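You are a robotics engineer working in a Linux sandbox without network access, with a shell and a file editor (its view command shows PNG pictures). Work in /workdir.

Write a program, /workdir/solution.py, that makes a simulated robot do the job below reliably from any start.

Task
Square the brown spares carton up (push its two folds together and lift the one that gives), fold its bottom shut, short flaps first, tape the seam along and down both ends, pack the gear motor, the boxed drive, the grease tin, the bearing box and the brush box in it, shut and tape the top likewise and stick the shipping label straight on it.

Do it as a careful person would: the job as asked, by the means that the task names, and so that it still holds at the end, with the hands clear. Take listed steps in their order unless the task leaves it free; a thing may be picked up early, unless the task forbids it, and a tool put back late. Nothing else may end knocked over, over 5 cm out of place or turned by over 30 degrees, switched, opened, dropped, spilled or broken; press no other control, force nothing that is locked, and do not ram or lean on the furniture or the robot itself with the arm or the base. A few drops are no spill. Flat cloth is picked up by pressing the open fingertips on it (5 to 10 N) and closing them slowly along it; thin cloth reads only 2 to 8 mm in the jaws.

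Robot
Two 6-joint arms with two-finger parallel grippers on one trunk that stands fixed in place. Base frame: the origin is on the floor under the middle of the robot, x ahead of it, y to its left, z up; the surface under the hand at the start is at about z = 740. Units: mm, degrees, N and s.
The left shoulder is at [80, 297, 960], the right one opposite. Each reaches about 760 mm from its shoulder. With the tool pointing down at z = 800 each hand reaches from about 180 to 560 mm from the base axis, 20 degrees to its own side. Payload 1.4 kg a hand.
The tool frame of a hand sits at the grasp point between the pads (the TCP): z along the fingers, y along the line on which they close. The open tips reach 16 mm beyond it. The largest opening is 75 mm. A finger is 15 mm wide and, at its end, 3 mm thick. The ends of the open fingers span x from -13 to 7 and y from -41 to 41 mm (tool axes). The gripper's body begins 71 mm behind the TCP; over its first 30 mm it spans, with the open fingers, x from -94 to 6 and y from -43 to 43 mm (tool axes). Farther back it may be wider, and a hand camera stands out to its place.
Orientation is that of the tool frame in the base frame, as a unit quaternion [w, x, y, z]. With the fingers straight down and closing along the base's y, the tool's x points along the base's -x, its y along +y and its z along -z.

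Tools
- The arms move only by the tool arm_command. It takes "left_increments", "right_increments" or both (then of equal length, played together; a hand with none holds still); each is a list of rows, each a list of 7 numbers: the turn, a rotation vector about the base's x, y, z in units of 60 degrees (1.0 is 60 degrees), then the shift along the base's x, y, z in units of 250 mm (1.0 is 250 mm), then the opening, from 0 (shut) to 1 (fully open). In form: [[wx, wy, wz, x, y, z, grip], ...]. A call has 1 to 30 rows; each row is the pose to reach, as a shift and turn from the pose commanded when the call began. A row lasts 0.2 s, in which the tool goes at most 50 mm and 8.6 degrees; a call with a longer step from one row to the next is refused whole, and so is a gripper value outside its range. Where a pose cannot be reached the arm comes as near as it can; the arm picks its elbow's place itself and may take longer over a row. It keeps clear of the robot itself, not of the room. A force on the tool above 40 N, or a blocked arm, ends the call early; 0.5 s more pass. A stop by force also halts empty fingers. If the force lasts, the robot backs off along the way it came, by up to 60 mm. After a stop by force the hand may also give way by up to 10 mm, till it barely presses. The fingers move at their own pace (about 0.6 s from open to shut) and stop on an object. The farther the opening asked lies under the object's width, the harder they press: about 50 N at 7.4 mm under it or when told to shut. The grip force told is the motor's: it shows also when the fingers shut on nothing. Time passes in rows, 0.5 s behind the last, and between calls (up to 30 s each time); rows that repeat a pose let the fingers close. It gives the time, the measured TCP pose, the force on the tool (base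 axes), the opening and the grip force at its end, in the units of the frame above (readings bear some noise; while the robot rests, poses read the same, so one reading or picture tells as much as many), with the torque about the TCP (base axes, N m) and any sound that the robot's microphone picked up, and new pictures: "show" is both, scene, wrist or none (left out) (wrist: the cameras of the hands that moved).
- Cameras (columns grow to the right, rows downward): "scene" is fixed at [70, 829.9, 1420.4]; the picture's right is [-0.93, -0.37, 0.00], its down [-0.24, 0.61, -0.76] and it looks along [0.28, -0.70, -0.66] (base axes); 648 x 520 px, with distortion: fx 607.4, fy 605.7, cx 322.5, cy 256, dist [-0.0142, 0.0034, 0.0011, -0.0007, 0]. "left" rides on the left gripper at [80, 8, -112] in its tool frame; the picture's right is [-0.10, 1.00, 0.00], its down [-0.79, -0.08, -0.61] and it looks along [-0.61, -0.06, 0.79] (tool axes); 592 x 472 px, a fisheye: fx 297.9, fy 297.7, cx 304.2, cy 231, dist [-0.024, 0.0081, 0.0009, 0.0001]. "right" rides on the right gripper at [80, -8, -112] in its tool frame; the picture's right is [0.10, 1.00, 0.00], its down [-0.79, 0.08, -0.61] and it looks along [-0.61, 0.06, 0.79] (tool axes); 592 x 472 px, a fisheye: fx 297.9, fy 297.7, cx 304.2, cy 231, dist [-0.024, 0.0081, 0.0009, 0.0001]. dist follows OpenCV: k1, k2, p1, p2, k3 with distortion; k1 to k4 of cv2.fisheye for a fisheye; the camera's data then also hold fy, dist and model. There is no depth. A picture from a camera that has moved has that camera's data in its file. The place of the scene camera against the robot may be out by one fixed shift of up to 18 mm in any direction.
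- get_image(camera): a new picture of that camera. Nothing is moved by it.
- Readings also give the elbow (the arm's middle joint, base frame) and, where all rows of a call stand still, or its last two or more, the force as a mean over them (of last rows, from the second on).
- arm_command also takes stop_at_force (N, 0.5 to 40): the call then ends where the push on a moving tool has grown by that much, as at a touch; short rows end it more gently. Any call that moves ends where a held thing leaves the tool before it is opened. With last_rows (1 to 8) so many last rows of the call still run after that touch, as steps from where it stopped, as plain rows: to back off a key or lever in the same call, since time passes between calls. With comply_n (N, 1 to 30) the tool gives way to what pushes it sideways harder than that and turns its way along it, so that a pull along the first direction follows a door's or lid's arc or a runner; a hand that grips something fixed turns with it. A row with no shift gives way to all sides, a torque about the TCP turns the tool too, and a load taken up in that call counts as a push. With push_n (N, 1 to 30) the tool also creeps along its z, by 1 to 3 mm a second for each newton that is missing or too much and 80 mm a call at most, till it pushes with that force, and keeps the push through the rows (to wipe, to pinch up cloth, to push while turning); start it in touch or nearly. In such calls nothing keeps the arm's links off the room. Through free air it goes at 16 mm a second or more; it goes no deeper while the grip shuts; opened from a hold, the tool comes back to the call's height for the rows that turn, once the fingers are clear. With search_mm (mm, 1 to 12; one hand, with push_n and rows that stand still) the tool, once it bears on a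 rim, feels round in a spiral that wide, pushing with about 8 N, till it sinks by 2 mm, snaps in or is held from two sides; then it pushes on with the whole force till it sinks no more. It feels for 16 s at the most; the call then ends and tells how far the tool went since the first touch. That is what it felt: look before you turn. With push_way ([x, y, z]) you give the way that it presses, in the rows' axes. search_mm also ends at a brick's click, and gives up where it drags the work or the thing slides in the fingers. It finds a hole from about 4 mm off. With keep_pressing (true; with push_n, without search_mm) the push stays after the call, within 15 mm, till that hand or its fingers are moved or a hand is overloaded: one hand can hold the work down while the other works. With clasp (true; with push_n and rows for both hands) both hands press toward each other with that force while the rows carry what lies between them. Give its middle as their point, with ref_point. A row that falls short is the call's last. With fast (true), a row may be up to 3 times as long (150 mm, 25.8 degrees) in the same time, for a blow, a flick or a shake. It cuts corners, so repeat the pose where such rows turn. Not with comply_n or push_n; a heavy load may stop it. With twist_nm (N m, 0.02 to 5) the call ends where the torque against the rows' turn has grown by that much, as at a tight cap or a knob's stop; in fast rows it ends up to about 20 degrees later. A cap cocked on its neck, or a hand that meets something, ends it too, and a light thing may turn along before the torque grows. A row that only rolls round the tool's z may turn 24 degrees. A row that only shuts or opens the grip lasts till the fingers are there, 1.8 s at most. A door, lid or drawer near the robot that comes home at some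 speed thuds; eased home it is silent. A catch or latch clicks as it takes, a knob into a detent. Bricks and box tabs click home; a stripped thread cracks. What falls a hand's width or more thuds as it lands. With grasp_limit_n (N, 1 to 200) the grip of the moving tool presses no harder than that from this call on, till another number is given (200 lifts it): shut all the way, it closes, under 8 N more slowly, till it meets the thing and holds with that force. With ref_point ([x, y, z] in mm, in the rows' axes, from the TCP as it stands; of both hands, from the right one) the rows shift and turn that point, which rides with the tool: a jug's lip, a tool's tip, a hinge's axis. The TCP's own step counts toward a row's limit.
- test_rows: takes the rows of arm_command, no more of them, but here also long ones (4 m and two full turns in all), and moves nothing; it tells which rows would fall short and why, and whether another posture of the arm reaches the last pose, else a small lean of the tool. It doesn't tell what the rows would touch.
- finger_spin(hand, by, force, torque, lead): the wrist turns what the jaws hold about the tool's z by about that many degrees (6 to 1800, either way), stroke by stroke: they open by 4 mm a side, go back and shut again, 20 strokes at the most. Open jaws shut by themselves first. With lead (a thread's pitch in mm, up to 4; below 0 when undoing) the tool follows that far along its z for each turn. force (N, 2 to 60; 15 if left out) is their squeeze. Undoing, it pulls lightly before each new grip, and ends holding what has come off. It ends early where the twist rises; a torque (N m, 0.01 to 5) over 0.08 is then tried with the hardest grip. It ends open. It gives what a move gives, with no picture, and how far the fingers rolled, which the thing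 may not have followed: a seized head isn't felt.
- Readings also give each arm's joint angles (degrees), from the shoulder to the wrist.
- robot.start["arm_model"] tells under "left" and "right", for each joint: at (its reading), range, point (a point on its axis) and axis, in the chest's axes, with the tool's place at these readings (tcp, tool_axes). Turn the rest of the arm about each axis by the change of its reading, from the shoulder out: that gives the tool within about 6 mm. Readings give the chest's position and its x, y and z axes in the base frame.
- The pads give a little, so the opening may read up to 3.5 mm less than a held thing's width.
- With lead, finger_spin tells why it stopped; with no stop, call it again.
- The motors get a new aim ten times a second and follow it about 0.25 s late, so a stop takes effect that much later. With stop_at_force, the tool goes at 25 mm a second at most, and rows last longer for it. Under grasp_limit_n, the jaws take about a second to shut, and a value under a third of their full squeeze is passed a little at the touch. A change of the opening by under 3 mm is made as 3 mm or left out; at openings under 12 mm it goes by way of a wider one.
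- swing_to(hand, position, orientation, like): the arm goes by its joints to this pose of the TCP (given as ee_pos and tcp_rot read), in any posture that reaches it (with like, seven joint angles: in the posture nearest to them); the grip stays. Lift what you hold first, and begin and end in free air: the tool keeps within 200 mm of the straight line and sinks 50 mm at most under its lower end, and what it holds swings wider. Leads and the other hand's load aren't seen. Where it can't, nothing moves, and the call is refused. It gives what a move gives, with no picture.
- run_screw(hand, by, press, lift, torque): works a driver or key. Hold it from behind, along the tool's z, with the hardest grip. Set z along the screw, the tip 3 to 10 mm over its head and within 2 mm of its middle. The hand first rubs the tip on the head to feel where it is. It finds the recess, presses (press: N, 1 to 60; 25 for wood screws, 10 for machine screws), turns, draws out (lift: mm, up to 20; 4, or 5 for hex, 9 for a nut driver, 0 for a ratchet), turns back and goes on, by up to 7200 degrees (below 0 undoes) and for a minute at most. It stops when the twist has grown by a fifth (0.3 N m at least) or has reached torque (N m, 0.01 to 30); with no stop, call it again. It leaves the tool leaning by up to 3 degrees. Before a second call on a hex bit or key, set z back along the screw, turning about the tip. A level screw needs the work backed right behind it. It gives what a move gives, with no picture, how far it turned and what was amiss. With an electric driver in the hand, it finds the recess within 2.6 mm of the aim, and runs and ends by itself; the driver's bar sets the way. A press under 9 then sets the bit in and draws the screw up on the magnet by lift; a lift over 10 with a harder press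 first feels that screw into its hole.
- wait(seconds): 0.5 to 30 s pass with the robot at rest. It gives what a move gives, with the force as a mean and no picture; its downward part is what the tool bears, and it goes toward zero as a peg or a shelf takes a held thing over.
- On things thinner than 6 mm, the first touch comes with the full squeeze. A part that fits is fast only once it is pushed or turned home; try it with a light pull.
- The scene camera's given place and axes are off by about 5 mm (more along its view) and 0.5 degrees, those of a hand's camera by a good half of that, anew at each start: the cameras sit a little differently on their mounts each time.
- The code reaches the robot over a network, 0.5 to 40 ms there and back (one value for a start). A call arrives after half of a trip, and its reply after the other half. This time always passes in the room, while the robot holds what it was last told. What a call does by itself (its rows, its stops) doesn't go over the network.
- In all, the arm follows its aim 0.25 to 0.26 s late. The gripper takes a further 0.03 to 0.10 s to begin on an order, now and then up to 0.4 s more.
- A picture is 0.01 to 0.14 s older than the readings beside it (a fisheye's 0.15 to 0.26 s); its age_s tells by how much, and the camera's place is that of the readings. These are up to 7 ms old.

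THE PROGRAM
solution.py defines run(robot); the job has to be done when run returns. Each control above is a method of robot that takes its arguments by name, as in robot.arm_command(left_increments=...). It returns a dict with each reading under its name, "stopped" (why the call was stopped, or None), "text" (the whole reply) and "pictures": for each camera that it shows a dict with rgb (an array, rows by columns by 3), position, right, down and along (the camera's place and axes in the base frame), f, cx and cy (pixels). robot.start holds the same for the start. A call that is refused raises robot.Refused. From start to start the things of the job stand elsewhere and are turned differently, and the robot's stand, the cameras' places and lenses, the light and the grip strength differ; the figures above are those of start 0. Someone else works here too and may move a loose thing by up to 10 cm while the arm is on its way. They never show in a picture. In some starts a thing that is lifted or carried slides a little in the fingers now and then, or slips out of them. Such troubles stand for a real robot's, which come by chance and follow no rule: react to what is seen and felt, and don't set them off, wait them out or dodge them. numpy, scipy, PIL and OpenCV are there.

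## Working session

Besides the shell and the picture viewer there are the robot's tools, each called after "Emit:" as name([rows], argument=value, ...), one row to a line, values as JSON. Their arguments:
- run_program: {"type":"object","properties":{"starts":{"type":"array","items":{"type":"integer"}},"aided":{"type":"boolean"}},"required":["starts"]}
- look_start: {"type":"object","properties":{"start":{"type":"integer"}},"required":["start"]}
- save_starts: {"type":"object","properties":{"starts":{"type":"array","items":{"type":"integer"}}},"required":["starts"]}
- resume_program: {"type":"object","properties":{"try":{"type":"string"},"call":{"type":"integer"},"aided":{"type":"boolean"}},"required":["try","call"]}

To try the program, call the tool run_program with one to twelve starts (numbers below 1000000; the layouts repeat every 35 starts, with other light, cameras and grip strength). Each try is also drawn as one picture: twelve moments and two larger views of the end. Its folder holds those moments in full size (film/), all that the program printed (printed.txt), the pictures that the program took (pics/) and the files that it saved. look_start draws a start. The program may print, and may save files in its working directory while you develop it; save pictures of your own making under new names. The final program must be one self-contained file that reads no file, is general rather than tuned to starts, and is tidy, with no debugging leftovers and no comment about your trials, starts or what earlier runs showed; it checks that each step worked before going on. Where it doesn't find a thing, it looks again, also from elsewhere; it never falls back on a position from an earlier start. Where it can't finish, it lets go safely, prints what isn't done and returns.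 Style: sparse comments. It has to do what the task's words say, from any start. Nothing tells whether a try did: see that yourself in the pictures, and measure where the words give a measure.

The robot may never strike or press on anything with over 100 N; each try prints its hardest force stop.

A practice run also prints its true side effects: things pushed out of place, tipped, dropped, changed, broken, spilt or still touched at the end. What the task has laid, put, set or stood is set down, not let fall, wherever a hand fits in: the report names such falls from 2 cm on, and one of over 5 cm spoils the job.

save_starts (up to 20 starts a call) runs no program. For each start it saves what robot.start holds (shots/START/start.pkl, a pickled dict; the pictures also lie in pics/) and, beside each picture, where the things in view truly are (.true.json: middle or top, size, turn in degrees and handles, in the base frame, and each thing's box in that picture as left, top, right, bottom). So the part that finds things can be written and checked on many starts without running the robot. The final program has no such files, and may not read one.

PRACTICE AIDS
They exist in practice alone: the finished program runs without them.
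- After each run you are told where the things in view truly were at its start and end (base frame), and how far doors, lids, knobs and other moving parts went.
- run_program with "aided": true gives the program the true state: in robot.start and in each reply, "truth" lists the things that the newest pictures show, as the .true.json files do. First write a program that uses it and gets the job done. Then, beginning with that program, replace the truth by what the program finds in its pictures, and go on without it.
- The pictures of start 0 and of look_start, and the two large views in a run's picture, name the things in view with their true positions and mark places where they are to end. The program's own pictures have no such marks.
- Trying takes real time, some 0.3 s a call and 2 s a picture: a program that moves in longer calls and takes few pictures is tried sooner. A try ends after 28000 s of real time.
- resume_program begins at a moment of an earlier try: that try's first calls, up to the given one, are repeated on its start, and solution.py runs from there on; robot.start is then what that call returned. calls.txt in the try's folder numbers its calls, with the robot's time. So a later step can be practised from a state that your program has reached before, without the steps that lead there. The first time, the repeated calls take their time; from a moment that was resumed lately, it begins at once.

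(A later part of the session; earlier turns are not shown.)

```bash
cd /workdir; sed -n 466,1000p src/job.py
```

```text
        self.carton.flaps[:] = 90
        self.watch('held')

    # Taping

    def holding(self, roller, G, force=0 * Z, weight=GUN_WEIGHT, grip=0):
        """The right hand's waypoint for a place of the gun's roller and a direction of its axes."""
        loads = (force, roller), (weight * Z, roller + G @ (GUN_MASS - ROLLER))
        return (*pressing('right', roller + G @ (HANDLE - ROLLER), G @ self.gun_grip, *loads), grip)

    def gun_load(self):
        return {'right': np.column_stack([(GUN_BALLS[:, :3] - HANDLE) @ self.gun_grip, GUN_BALLS[:, 3]])}

    def gun_room(self, centre, az, grip, cant=0):
        """How easily the hand comes to a gun that lies so, and lifts it, with a grip that is canted about the handle."""
        R = (rot(Z, az) @ rot(X, cant) @ grip)[..., None, :, :].repeat(3, -3)
        handle = (centre + apply(rot(Z, az), HANDLE))[..., None, :]
        way = handle + vec(0, 0, (0, 0, 70)) - vec(0, 85, 0)[:, None] * R[..., 2]
        return ease('right', way, R, hand_balls(52), TRUNK + self.boxes('tape gun')).min(-1)

    def carrying_grip(self, gun, *later):
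        """The grip and cant that best suit the gun where it lies and at later places, and the room that they leave."""
        lean, cant = (part.ravel() for part in np.meshgrid(np.arange(-30, 51, 5.0), np.arange(-12, 13, 4.0)))
        grips = aimed(180 * (lean < 20), lean)
        room = np.min([self.gun_room(place.centre, place.az, grips, cant * (place is gun)) for place in (gun, *later)], 0)
        k = (np.minimum(room, 10) - .03 * np.abs(lean - 20) - .3 * np.abs(cant)).argmax()
        self.note('grip', lean[k], cant[k], room[k])
        return grips[k], cant[k], room[k]

    def take_gun(self, grip, cant=0):
        arms, self.gun_grip = self.arms, grip

        def at(back=0, lift=0, weight=0, opening=.7):
            G = rot(Z, self.things['tape gun'].az) @ rot(X, cant)
            roller = self.things['tape gun'].at(*HANDLE) + G @ (ROLLER - HANDLE - back * grip[:, 2]) + lift * Z
            return self.holding(roller, G, weight=weight, grip=opening)

        self.travel(right=at(85))
        self.confirm('tape gun', 'right', 30)
        arms.move({'right': [at(60), at()]}, speed=70)
        arms.track({'right': at()}, within=2, tries=1, most=3)
        if not 17 < arms.grip('right', 0, hold=3, grasp_limit_n=200) < 27:
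            raise Failed('the gun is not between the fingers')
        self.watch('gripped', 'right')
        way, gun = [at(0, lift, GUN_WEIGHT, 0) for lift in (5, 75)], self.things.pop('tape gun')
        self.gun_home, self.load = self.gun_home or gun, ('right', gun, partial(self.put_gun, gun))
        arms.move({'right': way}, speed=80)
        return gun

    def put_gun(self, place):
        def at(by, weight=GUN_WEIGHT, opening=0):
            return self.holding(place.at(*ROLLER) + by, rot(Z, place.az), weight=weight, grip=opening)

        self.travel(right=at(75 * Z), loads=self.gun_load())
        self.arms.move({'right': [at(12 * Z)]}, speed=90)
        self.arms.move({'right': [at(0), at(0, 0)]}, speed=35)
        self.things['tape gun'], self.load = place, None
        self.arms.grip('right', .7)
        self.arms.move({'right': [at(-85 * rot(Z, place.az) @ self.gun_grip[:, 2], 0, .7)]})
        if not self.spot('tape gun', self.views('right')):
            raise Failed('the gun is not where it was put')

    def parking_place(self, *grips):
        """Where the gun is out of the way, and can be reached with each of the grips."""
        work, boxes = self.work_place(), self.boxes('tape gun')
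        if self.carton.name == 'flat carton':
            boxes.append(block(self.carton.at(0, -200), self.carton.az, (200, 200, 60)))

        def score(x):
            centre = vec(x[:, 0], x[:, 1], TABLE)
            balls = centre[:, None] + apply(rot(Z, x[:, 2:]), GUN_BALLS[:, :3])
            reach = [2.5 * self.gun_room(centre, x[:, 2], grip) for grip in grips]
            clear = gaps(balls, GUN_BALLS[:, 3], boxes).min(-1)
            apart = (norm((balls - work)[..., :2]) - GUN_BALLS[:, 3]).min(-1) - 165
            inside = on_table(balls[:, 5:], self.corner).min(-1) - 20
            rooms = np.stack([*reach, clear, apart, inside])
            return np.minimum(rooms.min(0), 30) + .1 * np.minimum(rooms, 70).sum(0)

        x = search(score, (200, -750, -150), (700, -100, 130), size=480)[0]
        self.note('park', x, score(x[None]))
        return Thing('tape gun', x, x[2])

    def gun_ready(self):
        gun = self.things['tape gun']
        return self.gun_room(gun.centre, gun.az, WORKING_GRIP) > 2

    def turn_gun(self, wanted=WORKING_GRIP):
        """Lays the gun down anew, so that the hand can take it with the wanted grip."""
        grip, cant, _ = self.carrying_grip(self.things['tape gun'])
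        place = self.parking_place(grip, wanted)
        self.take_gun(grip, cant)
        self.put_gun(place)

    def roller_miss(self, roller):
        """Where the left camera sees the roller, less where it is thought to be; in the carton's axes."""
        c, (view,) = self.carton, self.views('left')
        fit = Fit([view], c, (4, 4, 1.5, .5, .5, .5, .5, .5), others=self.others('carton')).refine((15, 10, 7) + FINE)
        miss = tape_end(fit.settled()[0], fit.thing.lid(*roller), rot(Z, fit.thing.az))
        if miss is None:
            raise Failed('the roller is not to be seen')
        return miss

    def tape(self):
        """Tapes up the far end, along the seam and down the near end, where tipping the gun cuts the tape."""
        if not self.gun_ready():
            self.turn_gun()
        place = self.take_gun(WORKING_GRIP)
        self.hold_shut()
        arms, c = self.arms, self.carton
        A, wall = rot(Z, c.az), HALF[0] + ROLLER_RADIUS
        miss = np.zeros(3)  # how far the roller is off its place in the hand, in the gun's axes

        def at(along, up, tilt, push=0, press=0):
            G = A @ rot(-Y, tilt) @ np.column_stack([-Z, X, -Y])
            return self.holding(c.lid(along, 0, up) - G @ miss, G, A @ vec(push, 0, -press))

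        def roller():
            p, R = arms.pose('right')
            return (p + R @ WORKING_GRIP.T @ (ROLLER - HANDLE + miss) - c.lid()) @ A

        def go(*stages, speed=35, **how):
            arms.move({'right': [at(*stage) for stage in stages]}, speed=speed, **how)
            self.note(np.array(stages[-1]), roller(), miss)

        def correct(by):
            miss[:] += WORKING_GRIP @ arms.pose('right')[1].T @ A @ by

        def feel(axis, distance):
            correct((distance - roller() @ axis) * axis)

        self.travel(right=at(140, 40, 0), loads=self.gun_load())
        correct(self.roller_miss(roller()))
        go((160, 10, 0), (160, -40, 0), speed=80)
        go((wall, -40, 0, -6))
        feel(X, wall)
        go((wall, -40, 0, -8), hold=2)
        self.watch('wall')
        go((wall, 0, 0, -6), (wall + 2, 32, 0), (104, 30, 5), (102, 13, 8, 0, 7))
        feel(Z, 13)
        self.watch('top')
        arms.move({'left': [self.pinning(-85, 14)], 'right': [at(60, 13, 10, 0, 7)]}, speed=35)
        correct(self.roller_miss(roller()) * Y)
        go((32, 13, 12, 0, 7))
        low, lean, pin = aimed(c.az, 41), aimed(c.az - 45, 45), c.lid(25, 35)
        arms.move({'left': [self.pinning(-85), tipped(c.lid(-90, 10, 24), low, 1)]}, speed=60)
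        arms.move({'left': [tipped(c.lid(-90, 150, 35), low), tipped(c.lid(40, 150, 40), lean)]})
        go((-40, 13, 35, 0, 7), (-85, 13, 48, 0, 7))
        feel(Z, 13)
        arms.move({'left': [tipped(pin + 20 * Z, lean), tipped(pin, lean), pushing('left', pin, lean, -20 * Z)]}, speed=70)
        self.watch('pinned')
        go((-120, 13, 48, 0, 6))
        for beyond in (-158, -170, -182):
            go((beyond, 13 if beyond == -158 else 0, 48), (beyond, -18, 48))
            if roller()[2] < -8:
                break
        go((-wall, -18, 48, 5))
        feel(X, -wall)
        go((-wall, -47, 48, 6))
        go((-wall, -43, 26, 6), turn=15, hold=1)
        self.watch('cut')
        go((-165, -40, 30), speed=60)
        arms.move({'left': [tipped(pin + 20 * Z, lean), tipped(pin + 60 * Z + 130 * A[:, 1], lean)]})
        go((-175, 0, 40), (-160, 45, 40), speed=60)
        self.put_gun(place)
        self.see_carton()

    def gun_is_home(self):
        gun, home = self.things['tape gun'], self.gun_home
        return not home or norm(gun.centre - home.centre) < 28 and abs(wrap(gun.az - home.az)) < 15

    def return_gun(self):
        self.rest('left')
        grip, cant, room = self.carrying_grip(self.things['tape gun'], self.gun_home)
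        if room < 0:
            return self.turn_gun(self.carrying_grip(self.gun_home)[0])
        self.take_gun(grip, cant)
        self.put_gun(self.gun_home)

    # Labelling

    def take_label(self):
        """Pinches the end that sticks out of the feeder, with one finger above and one below, and draws the label off."""
        arms, c, feeder = self.arms, self.carton, self.things['label feeder']

        def poses(x):
            points = np.stack([feeder.at(-58, 0, 75), feeder.at(-185, 0, 125),
                               c.at(-37, LABEL_ASIDE, 120), c.at(-90, LABEL_ASIDE, 190)])
            return tipped(points, aimed(vec(feeder.az, feeder.az, c.az, c.az), x[:, :1], 90 * np.sign(x[:, 1:])))[:2]

        lean, side = self.best('left', poses, (42, -1), (52, 1), 45, ['label feeder', 'carton'],
                               lambda x: .2 * np.abs(x[:, 0] - 48) - x[:, 1])[0]
        grip_axes, deeper = aimed(0, lean, 90 * np.sign(side)), 4 * (self.label_pinches % 3)  # deeper after a miss

        def at(along, up, grip):
            feeder = self.things['label feeder']
            R = rot(Z, feeder.az) @ grip_axes
            return tipped(feeder.at(along, 0, 75 + up) + deeper * R[:, 2], R, grip)

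        self.rest('right')
        self.travel(left=at(-135, 10, .5))
        for along in (-98, -61):
            self.confirm('label feeder', 'left', 25)
            arms.move({'left': [at(along, 1, .5)]}, speed=40)
        arms.track({'left': at(-61, 1, .5)}, within=2, tries=1, most=3)
        self.watch('open', 'left')
        self.label_pinches += 1
        for pinch in (at(-56, 10, .25), at(-55, 19, .16), at(-57, 19, 0)):
            with suppress(Failed):  # the label sticks to the lower finger from here on, so it must not be let go of
                arms.move({'left': [pinch]}, speed=40, hold=2, grasp_limit_n=200)
            self.watch('shut', 'left')
        arms.move({'left': [at(-84, 19, 0), at(-125, 22, 0), at(-185, 50, 0), at(-185, 130, 0)]}, speed=60)
        return grip_axes

    def stick_label(self):
        """Sets the hanging label's far end on the carton, and lowers the rest about that end."""
        arms, grip_axes = self.arms, self.take_label()

        def at(slope, grip=0, back=0, up=0):
            c = self.carton
            point = c.lid(40 - 76 * cos(slope) - back, LABEL_ASIDE, 12 + 76 * sin(slope) + up)
            return tipped(point, rot(Z, c.az) @ grip_axes, grip)

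        self.travel(left=at(56, up=45), loads={'left': np.array([(x, 0, z, 22) for x in (-20, 20) for z in (40, 90)])})
        self.update_carton(self.views('left'))
        arms.move({'left': [at(56, up=15)]}, speed=50)
        arms.track({'left': at(56, up=12)}, within=1.5, tries=2, most=3)
        arms.move({'left': [at(slope) for slope in (56, 45, 30, 15, 0)]}, speed=30)
        arms.grip('left', .2)
        arms.move({'left': [at(0, .2, 15, 4), at(0, .2, 45, 20), at(0, .2, 55, 70)]}, speed=35)
        self.see_carton()

    def rub_label(self):
        arms, c = self.arms, self.carton

        def at(along, grip, force=0, up=0):
            return pushing('left', c.lid(along, LABEL_ASIDE, up), aimed(c.az - 10, 24), -force * Z, grip)

        self.rest('right')
        self.travel(left=at(0, 0, up=40))
        for grip, stops in ((0, (0, 42)), (0, (0, -42)), (.65, (0, 42)), (.65, (0, -42))):
            arms.move({'left': [at(0, grip, up=15), at(0, grip), at(0, grip, 9)]}, speed=50, hold=2)
            arms.move({'left': [at(stops[1], grip, 9)]}, speed=25, hold=3)
            arms.move({'left': [at(stops[1], grip), at(stops[1], grip, up=20)]}, speed=60)
        arms.shift('left', 50 * Z)
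        self.see_carton()
        if not self.carton.labelled:
            raise Failed('the label has come off')

    # Turning over

    def lay_down(self):
        """Clasps the carton by a top corner and rolls it over its far edge, so that its open end faces the robot."""
        arms, c, place = self.arms, self.carton, self.work_place()
        u, v = c.out(0), c.out(1)
        start, end = c.at(-96), place + 135 * u + max(0, 140 - on_table(place, self.corner)) * X
        # Each stage: the share of the way, the distance short of the end, the height, and the hands' roll.
        share, back, height, roll = np.array([(0, 0, 162, 0), (.3, 160, 215, 8), (.7, 170, 255, 16), (1, 180, 280, 22),
                                              (1, 150, 266, 22), (1, 100, 258, 22), (1, 50, 241, 22), (1, 0, 216, 22)], float).T
        pivots = start + share[:, None] * (end - back[:, None] * u - start) + height[:, None] * Z

        def poses(x, s):
            """The pad of the lower finger meets the wall with its edge, which holds and yet lets the carton swing."""
            R = rot(v, x[:, :1] + roll) @ aimed(c.az - 90 * s, x[:, 1:2], -90 * s) @ rot(-Y, x[:, 2:])
            return pivots + s * HALF[1] * v - TIP * R[..., 2] + 37.5 * R[..., 1] * np.sign(R[..., 2:, 1]), R

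        ways = {}
        for h in HANDS:
            x = self.best(h, partial(poses, s=SIDE[h]), (-60, 30, -10), (10, 34, 15), 75, ['carton'],
                          lambda x: np.abs(x - (-30, 32, 4)) @ (.1, .2, .2))[0]
            ways[SIDE[h]] = h, *(a[0] for a in poses(x[None], SIDE[h]))

        def at(k, gap=0, force=0, up=0):
            return [(*pressing(h, p[k] + gap * s * v + up * Z, R[k], (-force * s * v, pivots[k] + HALF[1] * s * v)), 1)
                    for s, (h, p, R) in ways.items()]

        self.travel(**dict(zip(HANDS, at(0, 40, up=30))))
        arms.both([at(0, 15), at(0), at(0, 0, 8)], speed=50)
        self.guesses = [Lying('lying carton', end - back * u, c.az) for back in (74, 170)]
        arms.both([at(k, 0, 8) for k in range(1, len(pivots))], speed=65)
        self.watch('laid')
        arms.both([at(-1), at(-1, 30, up=5)], speed=60)
        self.things['carton'], self.guesses = self.guesses[0], [c]
        self.see_carton()

    def set_upright(self):
        """Takes the lying carton by a long flap and stands it on its bottom."""
        arms, c, place = self.arms, self.carton, self.work_place()
        tip, share = vec(0, 0, 10, 27, 45, 63, 80, 90, 90), vec(0, 0, .2, .45, .7, .9, 1, 1, 1)
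        height = 118.5 * cos(tip) + 92.5 * sin(tip) + vec(0, *[16] * 7, 0)
        centres = c.centre + share[:, None] * (place - c.centre) + height[:, None] * Z
        roof = [(c.at(0, 0, 235), rot(Z, c.az), vec(92.5, 83.5, 2))]
        boxes, options = TRUNK + self.boxes('carton'), []
        for hand in HANDS:
            def poses(x):
                A = rot(Z, c.az + share * (SIDE[hand] * x[:, 2:] - c.az)) @ rot(Y, tip)
                p, R = centres + apply(A, vec(-76, 81.7 * SIDE[hand], x[:, 1:2])), A @ aimed(0, x[:, :1])
                return np.hstack([p, p[:, (0, -1)] - 50 * R[..., 2][:, (0, -1)]]), np.hstack([R, R[:, (0, -1)]])

            def score(x):
                p, R = poses(x)
                rooms = [ease(hand, p, R, hand_balls(45), boxes).min(-1), ease(hand, p[:, 0], R[:, 0], hand_balls(45), roof),
                         ease(hand, p[:, 0], R[:, 0], PALM, c.boxes())]
                return np.minimum(np.min(rooms, 0), 15) - np.abs(x - (75, 20, 50)) @ (.05, .02, .02)

            x, room = search(score, (60, -40, 0), (95, 70, 90), size=120)
            options.append((room, hand, *(a[0] for a in poses(x[None])), SIDE[hand] * x[2]))
        self.note('upright', [(round(o[0]), o[1][0], o[4]) for o in options])
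        _, hand, p, R, az = max(options, key=lambda option: option[0])
        self.rest(OTHER[hand])
        self.travel(**{hand: (p[-2], R[-2], .6)})
        arms.move({hand: [(p[0], R[0], .6)]}, speed=70)
        self.pinch(hand)
        self.guesses = [Lying(c.name, centres[3], c.az + .45 * (az - c.az)),
                        Carton(centres[4], c.az + .7 * (az - c.az), UPRIGHT), Carton(place, az, UPRIGHT)]
        arms.move({hand: [(a, b, 0) for a, b in zip(p[1:-3], R[1:-3])]}, speed=80, turn=28)
        self.watch('hanging')
        arms.move({hand: [(p[-3], R[-3], 0)]}, speed=30)
        self.release(hand, (p[-1], R[-1]), self.guesses[-1])

    # Packing

    def splay(self):
        """Bends the short flaps outward, both at once, to let a hand and its camera into the carton."""
        self.place_carton()
        arms, c = self.arms, self.carton
        stages = [(0, 115), (0, 66), (-25, 66), (-50, 66), (-74, 66), (-55, 66), (-40, 66), (-40, 120)]
        ways = {h: self.bending(h, stages, (10, -10), (50, 40), (25, 0)) for h in HANDS}

        def go(stages, grip, **how):
            arms.move({h: [(*way[k], grip) for k in stages] for h, way in ways.items()}, **how)

        self.travel(**{h: (*way[0], .6) for h, way in ways.items()})
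        go([1], .6, speed=70)
        self.pinch(*HANDS)
        go([2, 3, 4], 0, turn=30)
        self.watch('splayed')
        go([5, 6], 0, turn=30)
        go([6, 7], .4, speed=70)
        c.flaps[::2] = -40
        self.see_carton()

    def grasp(self, thing, turn, lean, offset=0):
        """The tool's pose on one of the goods, in the thing's own axes."""
        R = aimed(turn, lean)
        return heading(turn) * np.asarray(offset)[..., None] + max(8, thing.size[2] - 18) * Z - TIP * R[..., 2], R

    def grasp_room(self, hand, thing, span, grasp, carton):
        """The room that the hand has on its way to a grasp, and that its camera has to see the thing."""
        A, boxes = rot(Z, thing.az), TRUNK + self.boxes(thing.name, 'carton') + carton.boxes(4.5)
        p, R = thing.centre + apply(A, grasp[0]), A @ grasp[1]
        rooms = [ease(hand, p - back * R[..., 2], R, hand_balls(span + 20), boxes) for back in (0, 25, 50, 75)]
        sight = p[..., None, :] + np.linspace(.1, .7, 7)[:, None] * apply(R, CAMERA[hand])[..., None, :]
        return np.min(rooms + [gaps(sight, 0, boxes).min(-1) - 8], 0)

    def grasp_options(self, thing, carton):
        """For each hand and width to be spanned: the best turn of the tool at each of the LEANS, and the room that it leaves."""
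        length, width, _ = thing.size
        for hand, span in product(HANDS, {width, length}):
            if SIDE[hand] * thing.centre[1] > -60 and span < 60:
                step = 15 if thing.name == 'grease tin' else 90 if length == width else 180
                turns = np.arange(0, 360, step) + 90.0 * (span != width)
                room = self.grasp_room(hand, thing, span, self.grasp(thing, turns[:, None], LEANS), carton)
                yield hand, span, turns[room.argmax(0)], room.max(0)

    def plan_packing(self, thing):
        """The best grasp and way into the carton."""
        c, (length, width, tall) = self.carton, thing.size
        far, slot = c.out(c.facing(X)), c.slot(thing).centre
        left = np.cross(Z, far)
        packed = [box for name in GOODS if name not in self.things for box in c.slot(Thing(name, slot, 0)).boxes()]
        height = vec(0, 30, 70, 110, 150, 195)[:, None]
        plans = []
        for hand, span, turns, _ in self.grasp_options(thing, c):
            along = length + width - span
            corners = np.array(list(product((-.5, 0, .5), (-.5, .5), (0, 1)))) * (along, span, tall)
            play = max(0, along - 50) / 2.5

            def grasp(x):
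                return self.grasp(thing, turns[np.abs(LEANS - x[..., :1]).argmin(-1)], x[..., 0], x[..., 1] * play)

            def poses(x):
                lean, offset, ahead, aside, yaw, pitch, roll = x[:, :7].T
                p, R = self.grasp(thing, 0.0, lean, offset * play)
                A = rot(Z, azimuth(-SIDE[hand] * left) + yaw) @ rot(X, roll) @ rot(-Y, pitch)
                low = apply(A[:, None], corners)[..., 2].min(1, keepdims=True)
                foot = slot + ahead[:, None] * far + aside[:, None] * left + (x[:, 11:] - low) * Z
                way = (foot + apply(A, p))[:, None] + height * (Z + x[:, None, 7:8] * far + x[:, None, 8:9] * left)
                share = (height[:, 0] / 195) ** 1.5
                B = rot(-left, x[:, 9:10] * share) @ rot(far, x[:, 10:11] * share) @ A[:, None]
                return way, B @ R[:, None], way[:, :, None] + apply(B[:, :, None], (corners - p[:, None])[:, None]), foot

            def rooms(x):
                p, R, load, foot = poses(x)
                walls = (HALF[:2] - 3.6 - np.abs((load[:, :-1] - c.centre) @ rot(Z, c.az))[..., :2]).min((1, 2, 3))
                reach = joints_for(hand, p, R)[1].min(-1)
                clear = ease(hand, p, R, hand_balls(span + 12), c.boxes(20), False).min(-1)
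                others = np.minimum(gaps(load[:, :2], 0, packed).min((1, 2)),
                                    3 + ease(hand, p[:, 0], R[:, 0], hand_balls(span + 12), packed, False))
                return np.stack([self.grasp_room(hand, thing, span, grasp(x), c), reach, clear, walls, others]), norm(foot - slot)

            def score(x):
                room, off = rooms(x)
                tilt = np.hypot(x[:, 5], x[:, 6])
                lack = np.maximum(vec(10, 5, 11, 6, 5)[:, None] - room, 0)
                return (-lack.sum(0) - .15 * off - .1 * tilt - np.maximum(tilt - 16, 0)
                        - .05 * np.abs(x[:, 4]) - np.abs(x[:, 1]) - .2 * x[:, 11])

            x, value = search(score, (-25, -1, -8, -8, -10, -16, -16, -.3, -.4, -5, -25, 0),
                              (20, 1, 8, 8, 10, 16, 16, .3, .4, 35, 25, 8), rounds=12)
            p, R = (a[0] for a in poses(x[None])[:2])
            plans.append(dict(value=value, hand=hand, span=span, grasp=grasp(x),
                              way=list(zip(p, R)), rooms=rooms(x[None])[0][:, 0],
                              place=c.slot(thing), snug=np.sign(SLOTS[thing.name]) @ np.stack([10 * far, 6 * left])))
        return max(plans, key=lambda plan: plan['value'])

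    def easiest_grasp(self, thing, carton):
        """The grasp that leaves the most room. It may be askew, since the closing jaws turn the thing straight."""
        plans = []
        for skew in (0, -10, 10, -20, 20):
            for hand, span, turns, room in self.grasp_options(thing.put(thing.centre, thing.az + skew), carton):
                value = np.minimum(room, 10) - .05 * np.abs(LEANS) - .25 * abs(skew)
                k = value.argmax()
                plans.append(dict(value=value[k], hand=hand, span=span + abs(skew) / 2,
                                  skew=skew, grasp=self.grasp(thing, turns[k] + skew, LEANS[k])))
            if max(plan['value'] for plan in plans) > 5:
                break
        return max(plans, key=lambda plan: plan['value'])

    def plan_relay(self, thing):
        """A grasp, and a free spot near the arm from which the thing can be taken with upright fingers."""
        plan = self.easiest_grasp(thing, self.carton)
        hand, (p, R) = plan['hand'], plan['grasp']
        boxes = self.boxes(thing.name) + [block(self.work_place(), 90, (330, 170, 165))]
        base = vec(60, 300 * SIDE[hand], TABLE)

        def poses(x):
            spot, A = base + x[:, :1] * heading(x[:, 1]), rot(Z, x[:, 1] + x[:, 2] - azimuth(-R[:, 0]))
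            return spot, spot + apply(A, p), A @ R

        def score(x):
            spot, p, R = poses(x)
            free = gaps(spot + 20 * Z, thing.size[0] / 2, boxes)
            room = np.minimum(np.minimum(ease(hand, p, R, hand_balls(75), TRUNK + boxes), free - 15),
                              on_table(spot, self.corner) - 50)
            above = np.minimum(gaps(spot + 90 * Z, 0, boxes), 120)
            return np.minimum(room, 15) + .1 * above - .1 * np.abs(x[:, 0] - 330) - .02 * np.abs(x[:, 2])

        x = search(score, (250, -70, -70), (520, 70, 70), size=120)[0]
        spot, p, Q = (a[0] for a in poses(x[None]))
        self.note('relay', plan['value'], plan['skew'], x)
        return dict(plan, way=[(p, Q), (p + 30 * Z, Q), (p + 95 * Z, Q)],
                    place=thing.put(spot, azimuth((Q @ R.T)[:, 0]) + plan['skew']))

    def carry(self, name, plan):
        """Takes one of the goods and sets it down as planned."""
        arms, hand, planned, (p, R) = self.arms, plan['hand'], self.things[name], plan['grasp']
        wide, size = min(1, (plan['span'] + 22) / 75), vec(*planned.size)
        balls = np.column_stack([(vec((-.3, .3), 0, .5) * size - p) @ R, [size[1] * .6] * 2])

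        def at(back):
            thing = self.things[name]
            A = rot(Z, planned.az + wrap(thing.az - planned.az, 90) * (name != 'grease tin'))
            return thing.centre + A @ (p - back * R[:, 2]), A @ R

        def put(way, place, snug=0 * Z):
            self.travel(loads={hand: balls}, **{hand: (*way[-1], 0)})
            for start, by in ((-2, snug), (2, 2.2 * snug)):  # toward the walls, and more so if it comes to rest on a neighbour
                down = [(p + share * by, R) for (p, R), share in zip(way, (1, 1, .5, 0, 0, 0))]
                arms.move({hand: [(*pose, 0) for pose in down[start:0:-1]]}, speed=80)
                arms.track({hand: (down[0][0] - 3 * Z, down[0][1], 0)}, tries=1, most=4, speed=35)
                self.note('down', arms.pose(hand)[0] - down[0][0])
                if arms.pose(hand)[0][2] < down[0][0][2] + 12:
                    break
            if arms.opening(hand) < 12:
                raise Failed('the %s has left the fingers' % name)
            self.things[name], self.load, grip = place, None, min(1, (arms.opening(hand) + 13) / 75)
            arms.grip(hand, grip)
            arms.move({hand: [(*pose, grip) for pose in down[1:]]}, speed=90)

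        self.rest(OTHER[hand])
        self.travel(**{hand: (*at(75), wide)})
        free = arms.trail(hand)
        for back, within in ((32, 32), (0, 20)):
            self.confirm(name, hand, within, back > 0)
            arms.move({hand: [(*at(back), wide)]}, speed=45)
            self.note('trail', free, arms.trail(hand))
            if (arms.trail(hand) - free) @ at(0)[1][:, 2] > 11 or norm(arms.trail(hand) - free) > 25:
                raise Failed('the fingers have met something')
        arms.track({hand: (*at(0), wide)}, within=2, tries=1, most=3)
        if not 15 < arms.grip(hand, 0, hold=2, grasp_limit_n=SQUEEZE[name]) < plan['span'] + 6:
            raise Failed('the %s is not between the fingers' % name)
        lift = [(at(0)[0] + up * Z, at(0)[1]) for up in (0, 30, 95)]
        thing = self.things.pop(name)
        self.load = hand, thing, partial(put, lift, thing)
        arms.move({hand: [(*lift[-1], 0)]}, speed=90)
        self.note('lifted', arms.opening(hand), arms.pose(hand)[0] - arms.aim(hand)[0])
        put(plan['way'], plan['place'], plan.get('snug', 0 * Z))

    def make_room(self, thing):
        """Sets the carton aside if it is in the way of taking a thing."""
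        c, boxes = self.carton, self.others('carton')
        rim = c.at(np.linspace(-1, 1, 7)[:, None] * HALF[0], vec(-1, 0, 1) * HALF[1], 20)

        def value(shift):
            aside = c.put(c.centre + shift, c.az)
            room = min(gaps(rim + shift, 0, boxes).min() - 15, on_table(aside.centre, self.corner) - 85, 470 - aside.centre[0], 0)
            return min(self.easiest_grasp(thing, aside)['value'], 5) + shift.any() * (room - 1.5 - .01 * norm(shift))

        shift = max((vec(x, y, 0) for x in (0, -50, 50) for y in (0, -65, 65, -130, 130)), key=value)
        self.note('room', shift, value(shift), value(0 * shift))
        if shift.any():
            self.turn_carton(c.centre + shift, c.az)

    def pack(self, name):
        self.place_carton()
        plan = self.plan_packing(self.things[name])
        self.note('plan', plan['hand'], plan['value'], plan['rooms'])
        outside, inside = plan['rooms'][0], plan['rooms'][1:].min()
        easier = outside < 7.5 and self.easiest_grasp(self.things[name], self.carton)['value'] > outside
        if outside < 3 or outside < 12 and inside < 3 or easier:
            self.make_room(self.things[name])
            self.carry(name, self.plan_relay(self.things[name]))
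            self.place_carton()
            plan = self.plan_packing(self.things[name])
            self.note('plan', plan['hand'], plan['value'], plan['rooms'])
        self.carry(name, plan)
        del self.things[name]
        self.see_carton()

    # The course of the job

    def let_go(self):
        """Draws the hands back from whatever they are at, and puts back what one of them still holds."""
        arms, (holder, thing, put_back) = self.arms, self.load or (None, None, None)
        if holder and arms.grip(holder, 0) < 12:
```

```bash
cd /workdir; sed -n 1000,1200p src/job.py; cat src/final.py; cat src/dev.py; cat src/mk.py
```

```text
        if holder and arms.grip(holder, 0) < 12:
            self.things[thing.name], self.load, holder = thing.put(arms.tip(holder), thing.az), None, None
        for hand in HANDS:
            (p, R), grip = arms.pose(hand), 0 if hand == holder else min(1, (arms.opening(hand) + 20) / 75)
            up = max(50, self.carton.lid(up=110)[2] - p[2]) if hand == holder and self.carton.name == 'carton' else 50
            with suppress(Failed):
                arms.move({hand: [(p, R, grip)]}, hold=2)
                arms.move({hand: [(p - 50 * R[:, 2], R, grip), (p - 50 * R[:, 2] + up * Z, R, grip)]}, speed=60)
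        if holder:
            put_back()

    def look_again(self, name):
        """Looks how things stand after a mishap. Tells whether the named thing is accounted for."""
        if self.things:
            self.see_carton()
        if name not in self.things:
            return True
        c, found = self.carton, self.find_again(name)
        beside = gaps(self.things[name].at(0, 0, 100), 0, [block(c.centre, c.az, 2 * HALF + 400 * Z)])
        if name in GOODS and beside < (0 if found else 40):
            del self.things[name]  # it has left the fingers over the carton
        return found

    def attempt(self, action, done=None, name=None):
        """Does a step until it is seen to be done. `name` is the loose thing that it needs."""
        trouble = None
        for _ in range(8):
            try:
                if trouble and not isinstance(trouble, Moved):
                    self.let_go()
                    if not self.look_again(name) and not done():
                        raise Failed('the %s is not to be found' % name)
                trouble = None
                if not (done and done()):
                    action()
                if not done or done():
                    return
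            except Failed as failure:
                trouble = failure
                self.note('AGAIN', failure)
        raise Failed(trouble or 'it does not take effect')

    def closing(self, end):
        def flaps(k):
            return self.carton.flaps[k::2]

        return [('fold the short %s flaps' % end, self.fold_short, lambda: flaps(0).min() > 60),
                ('start a long %s flap' % end, self.start_long_flap, lambda: flaps(1).max() > 15),
                ('fold the long %s flaps' % end, self.fold_long, lambda: flaps(1).min() > 33),
                ('tape the ' + end, self.tape, lambda: self.carton.taped, 'tape gun')]

    def steps(self):
        return [('look round', self.survey),
                ('lay the gun ready', self.turn_gun, self.gun_ready, 'tape gun'),
                ('square the carton', self.square, lambda: self.carton.name == 'tube'),
                ('stand the carton up', self.stand_up, lambda: self.carton.name == 'carton'),
                *self.closing('bottom'),
                ('lay the carton down', self.lay_down, lambda: self.carton.name == 'lying carton'),
                ('set the carton upright', self.set_upright, self.upright),
                ('spread the short flaps', self.splay, lambda: self.carton.flaps[::2].max() < -22),
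                *[('pack the ' + name, partial(self.pack, name), lambda name=name: name not in self.things, name)
                  for name in GOODS],
                *self.closing('top'),
                ('stick the label on', self.stick_label, lambda: self.carton.labelled, 'label feeder'),
                ('rub the label down', self.rub_label)]

    def tidying(self):
        return [('put the gun back', self.return_gun, self.gun_is_home, 'tape gun'),
                ('clear the hands', partial(self.rest, *HANDS))]

    def go_through(self, steps):
        for k, (_, *step) in enumerate(steps):
            try:
                self.attempt(*step)
            except Failed as failure:
                print('Stopped, since %s. Not done: %s.' % (failure, '; '.join(name for name, *_ in steps[k:])))
                with suppress(Failed):
                    self.let_go()
                return


def run(robot):
    job = Job(robot)
    job.go_through(job.steps())
    if 'tape gun' in job.things:
        job.go_through(job.tidying())


import pickle, base64, json, sys, time
import builtins
OUT = []
def print(*a, end='\n', loud=False):
    OUT.append(' '.join(map(str, a)) + end)
    if loud: builtins.print(*a)
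np.set_printoptions(precision=1, suppress=True, linewidth=200)
PARTS = {'left wall': ((-116.7,0,0), None), 'right wall': ((116.7,0,0), None), 'back wall': ((0,0,81.7), None), 'carton': ((0,0,-81.7), None)}
for e_, s_ in (('bottom', -1), ('top', 1)):
    PARTS.update({'left %s flap' % e_: ((-116.7,46.7*s_,0), (0,0,-s_)), 'right %s flap' % e_: ((116.7,46.7*s_,0), (0,0,s_)),
                  'front %s flap' % e_: ((0,50.5*s_,-81.7), (s_,0,0)), 'back %s flap' % e_: ((0,50.5*s_,81.7), (-s_,0,0))})
def merged(shots):
    return {t['name'].replace('brown spares ', '').replace('carton ', '').replace('red ', ''): t for s in shots for t in s['truth'] or []}
def cpose(t):
    M, W = [], []
    for k, v in t.items():
        if k in PARTS:
            p, a = PARTS[k]
            if a is None: M.append(p); W.append(v['centre'])
            else:
                for s in (-50, 50): M.append(vec(*p) + s * vec(*a)); W.append(vec(*v['pivot']) + s * vec(*v['axis']))
    M, W = np.array(M, float), np.array(W, float)
    if len(M) < 3: return None
    R = Rotation.align_vectors(W - W.mean(0), M - M.mean(0))[0].as_matrix()
    return W.mean(0) - R @ M.mean(0), R
def true_thing(name, t):
    az = t['yaw'] + (0 if name == 'tape gun' else 90)
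    return Thing(name, t['centre'], wrap(az, 180) if name != 'tape gun' else az)
def true_flat(t):
    k = next(k for k in ('left wall', 'back wall', 'right wall') if k in t); az = azimuth(-vec(*t[k]['axis']))
    if 'carton' in t: az = t['carton']['yaw'] + 90
    return Thing('flat carton', vec(*t[k]['centre']) - {'l': 116, 'b': -79.5, 'r': -115.5}[k[0]] * heading(az + 90), az)
def true_carton(t, old):
    c, A = cpose(t); end = 'top' if A[2, 1] > 0 else 'bottom'
    az = old.az + wrap(azimuth(A[:, 0]) - old.az, 180)
    new = Carton(c, az, old.hinge, old.flaps)
    for name, way in (('left', -A[:, 0]), ('right', A[:, 0]), ('front', -A[:, 2]), ('back', A[:, 2])):
        if '%s %s flap' % (name, end) in t: new.flaps[new.facing(way)] = t['%s %s flap' % (name, end)]['now']
    return new
def describe(t):
    r = cpose(t)
    if r is None: return 'unseen'
    c, A = r; w = [v['now'] for k, v in t.items() if k.endswith('t wall')][:1]
    fl = ' '.join('%s=%d' % (''.join(x[0] for x in k.split()[:2]), v['now']) for k, v in sorted(t.items()) if 'flap' in k and abs(v['now']) > 2)
    return 'c%s az%.0f tip%.0f lean%.0f w%s %s' % (np.round(c), wrap(azimuth(A[:, 2]) + 45, 180) + 45, np.degrees(np.arccos(np.clip(-A[2, 1], -1, 1))), np.degrees(np.arcsin(A[2, 2])), w, fl)


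class DevArms(Arms):
    def picture(self, hand):
        s = Arms.picture(self, hand); s['truth'] = self.read.get('truth'); s['time'] = self.read['time_s']; s['tag'] = LOG['tag']
        LOG['shots'].append(dict(s, calibration=dict(vars(s['calibration'])), rgb=cv2.imencode('.png', s['rgb'])[1], belief=pickle.dumps(plain(LOG['job']))))
        return s
    def ask(self, control, **args):
        t0 = time.time(); r = Arms.ask(self, control, **args); LOG['wall'][control] = LOG['wall'].get(control, 0) + time.time() - t0
        for ln in r.get('text', '').split('\n'):
            if (ln.split(':')[0] not in r or ' hand ' in ln.split(':')[0] or 'sound' in ln or ln.startswith('stopped')) and 'joints allow' not in ln and ln.strip() and ln != 'taken':
                print('   >> %.0f' % r['time_s'], ln[:220])
        return r


def plain(job):
    def pack(v):
        if isinstance(v, Thing): return ('#', type(v).__name__, dict(vars(v)))
        if isinstance(v, list): return [pack(x) for x in v]
        return {k: pack(x) for k, x in v.items()} if isinstance(v, dict) else v
    return pack({k: v for k, v in vars(job).items() if k not in ('arms', 'load')})
def unpack(v):
    if isinstance(v, tuple) and len(v) == 3 and isinstance(v[0], str) and v[0] == '#':
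        o = object.__new__(globals()[v[1]]); o.__dict__.update(v[2]); o.__dict__.setdefault('size', SIZES.get(o.name)); return o
    if isinstance(v, list): return [unpack(x) for x in v]
    return {k: unpack(x) for k, x in v.items()} if isinstance(v, dict) else v
LOG = dict(shots=[], marks=[], tag='', wall={}, step='')


class Dev(Job):
    def __init__(self, robot):
        Job.__init__(self, robot); self.arms = DevArms(robot); LOG['job'] = self
    def note(self, *a):
        if a and isinstance(a[0], str) and a[0] == 'AGAIN':
            import traceback; e = a[1]; print('AGAIN t=%.0f' % self.arms.read['time_s'], LOG['step'], str(e)[:110], [f.name + ':%d' % f.lineno for f in traceback.extract_tb(e.__traceback__)][1:4], loud=True)
            LOG['again'] = LOG.get('again', 0) + 1
            if LOG['again'] > PATIENCE: raise Failed('out of patience')
            return
        print(' ', *[np.round(x, 1) if isinstance(x, float) else x for x in a])
    def watch(self, tag='', cam='scene'):
        if not WATCH: return
        t = merged([dict(truth=self.arms.ask('get_image', camera=cam).get('truth')) if cam == 'scene' else self.arms.picture(cam)])
        if cam == 'right' and 'handles' in t.get('tape gun', {}):
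            g = t['tape gun']; p, R = self.arms.pose('right'); G = R @ self.gun_grip.T
            print('  ~', tag, 'gun in hand: centre', (vec(*g['centre']) - p) @ G + HANDLE - 29 * Z, 'handle', (vec(*g['handles'][0]) - p) @ G + HANDLE - vec(-93.4, -17, 29), self.arms.opening('right'), self.arms.read['right_finger_force']); return t
        print('  ~', tag, describe(t), *[('%s%s' % (h[0], np.round(self.arms.pose(h)[0] - self.arms.aim(h)[0]))) for h in HANDS])
        return t
    def views(self, *hands):
        LOG['tag'] = sys._getframe(1).f_code.co_name + '/' + sys._getframe(2).f_code.co_name
        if SETTLE and LOG['tag'].startswith(('look', 'confirm')):
            a = self.arms.ask('get_image', camera=hands[0])['pictures'][hands[0]]; self.arms.ask('wait', seconds=.5); v = Job.views(self, *hands); b = v[0].shot
            g = [np.float32(cv2.cvtColor(s['rgb'], cv2.COLOR_RGB2GRAY))[:330] for s in (a, b)]; print('  settle', np.round(cv2.phaseCorrelate(*g)[0], 1), end=';'); return v
        return Job.views(self, *hands)
    def survey(self):
        Job.survey(self); t = merged(LOG['shots'])
        if t: print('  corner', self.corner[:2], *[compare(v, t) for v in self.things.values()])
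    def best(self, hand, *a, **k):
        x, room = Job.best(self, hand, *a, **k); print('  ' + sys._getframe(1).f_code.co_name, hand[0], x, round(room)); return x, room
    def update_carton(self, views, *a):
        g = self.carton; fit = Job.update_carton(self, views, *a); t = merged([v.shot for v in views]); c = self.carton
        print('  seen' if fit else '  UNSEEN', 'moved', np.round(c.centre - g.centre)[:2], round(c.az - g.az), compare(c, t), 'sh%.0f' % getattr(c, 'shear', 0), np.round(getattr(c, 'flaps', [])), '|', describe(t))
        if 'label' in LOG['step'] and 'shipping label' in t and cpose(t):
            T = true_carton(t, c); print('    label', (vec(*t['shipping label']['centre']) - T.centre) @ rot(Z, T.az), t['shipping label']['yaw'] + 90 - T.az, t['shipping label']['foot_top_z'])
        if 'pack' in LOG['step'] and cpose(t):
            T = true_carton(t, c)
            for k in GOODS:
                if k not in self.things and k in t and (k in LOG['step'] or 'brush' in LOG['step']): print('    IN', k, np.round((vec(*t[k]['centre']) - T.centre) @ rot(Z, T.az - 90) - vec(*SLOTS[k], 7 + SIZES[k][2] / 2)), t[k]['yaw'], {a: v for a, v in t[k].items() if 'tilt' in a or 'lean' in a})
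        return fit
    def spot(self, name, views, *a):
        g = self.things[name]; ok = Job.spot(self, name, views, *a); c = self.things[name]
        print('  spot' if ok else '  UNSPOTTED', 'moved', np.round(c.centre - g.centre)[:2], round(c.az - g.az), compare(c, merged([v.shot for v in views])))
        return ok
    def roller_miss(self, roller):
        seen = Job.roller_miss(self, roller); t = merged(LOG['shots'][-1:]); g = t.get('tape gun', {}); G = self.arms.pose('right')[1] @ self.gun_grip.T; err = None
        if 'handles' in g:
            d = unit(vec(*g['handles'][0]) - vec(*g['centre'])); e = unit(G @ vec(-93.4, -17, 0))
            T = rot(np.cross(e, d), np.degrees(np.arccos(e @ d))) @ G; c = self.carton; A = rot(Z, c.az); now = cpose(t)
            err = (vec(*g['centre']) + T @ vec(141, -50, 0) - c.lid(*roller) + ((c.centre - now[0]) * (1, 1, 0) if now else 0)) @ A
        print('  aim', seen, 'true', err); return seen


def compare(c, t):
    try:
        if c.name == 'label feeder': l = t['shipping label']; T = true_thing(c.name, dict(l, centre=vec(*l['centre']) + 26 * heading(l['yaw'] + 90)))
        elif c.name == 'flat carton': T = true_flat(t)
        elif c.name == 'carton': T = true_carton(t, c)
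        elif c.name == 'tube': p, A = cpose(t); T = Thing('tube', p, azimuth(A[:, 1]))
        elif c.name == 'lying carton': p, A = cpose(t); T = Thing('tube', p + 38.5 * A[:, 1], azimuth(-A[:, 1]))
        else: T = true_thing(c.name, t[c.name])
    except Exception: return c.name[:4] + '?'
    return '%s(%d,%d,%d)' % (c.name[:4], *np.round(c.centre - T.centre)[:2], round(wrap(c.az - T.az, 180 if c.name == 'carton' else min(180, c.period))))


def NOTE(*a):
    if a[0] != 'find' or a[2] < .5 or a[3] < .3: print('   ', *['%.2f' % x if isinstance(x, (float, np.floating)) else x for x in a], end=';')


def run(robot):
    job = Dev(robot); first = 0
    if RESUME:
        first, state, job.arms.sent, *cal = pickle.loads(base64.b64decode(RESUME)); job.__dict__.update(unpack(state)); job.arms.calibration.__dict__.update(*cal)
    try:
        for k, (name, *step) in enumerate(job.steps() + job.tidying()):
            if first <= k < LAST:
                LOG["tag"] = LOG["step"] = name; print('[%d] %s t=%.0f' % (k, name, job.arms.read['time_s'])); job.attempt(*step)
                LOG['marks'].append((k + 1, job.arms.read['time_s'], pickle.dumps((k + 1, plain(job), job.arms.sent, dict(vars(job.arms.calibration))))))
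    except Failed as e:
        import traceback; print('FAILED', LOG['step'], str(e)[:110], [f.name + ':%d' % f.lineno for f in traceback.extract_tb(e.__traceback__)][1:4], loud=True)
    finally:
        print('offsets', *job.arms.calibration.offsets)
        print('wall', {k: round(v) for k, v in LOG['wall'].items()}, 'cpu %.0f' % time.process_time())
        open('log.txt', 'w').write(''.join(OUT))
        pickle.dump({k: v for k, v in LOG.items() if k != 'job'}, open('log.pkl', 'wb'))
#!/usr/bin/env python3
# mk.py [-r RUN STEP] [-l LAST] [-w] [extra.py]: builds the practice solution.py
import sys,glob,pickle,base64,os,py_compile
os.chdir('/workdir/src'); a=sys.argv[1:]; res=''; last=99
if '-r' in a:
    i=a.index('-r'); d=sorted(glob.glob('/workdir/runs/%s*'%a[i+1]))[0]; m=[m for m in pickle.load(open(d+'/log.pkl','rb'))['marks'] if m[0]==int(a[i+2])][0]
    res=base64.b64encode(m[2]).decode(); print(d.split('/')[-1],'call',[l.split()[0] for l in open(d+'/calls.txt') if l.split()[0].isdigit() and abs(float(l.split()[1])-m[1])<.06][-1])
if '-l' in a: last=int(a[a.index('-l')+1])
fs=[f for f in ('core.py','arms.py','world.py','eyes.py','job.py','dev.py') if os.path.exists(f)]+[f for f in a if f.endswith('.py')]
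open('/workdir/solution.py','w').write(''.join(open(f).read() for f in fs)+'\nRESUME=%r\nLAST=%d\nWATCH=%r\nSETTLE=%r\nPATIENCE=%d\n'%(res,last,'-w' in a,'-s' in a,int(a[a.index('-p')+1]) if '-p' in a else 4))
py_compile.compile('/workdir/solution.py',doraise=True)
```

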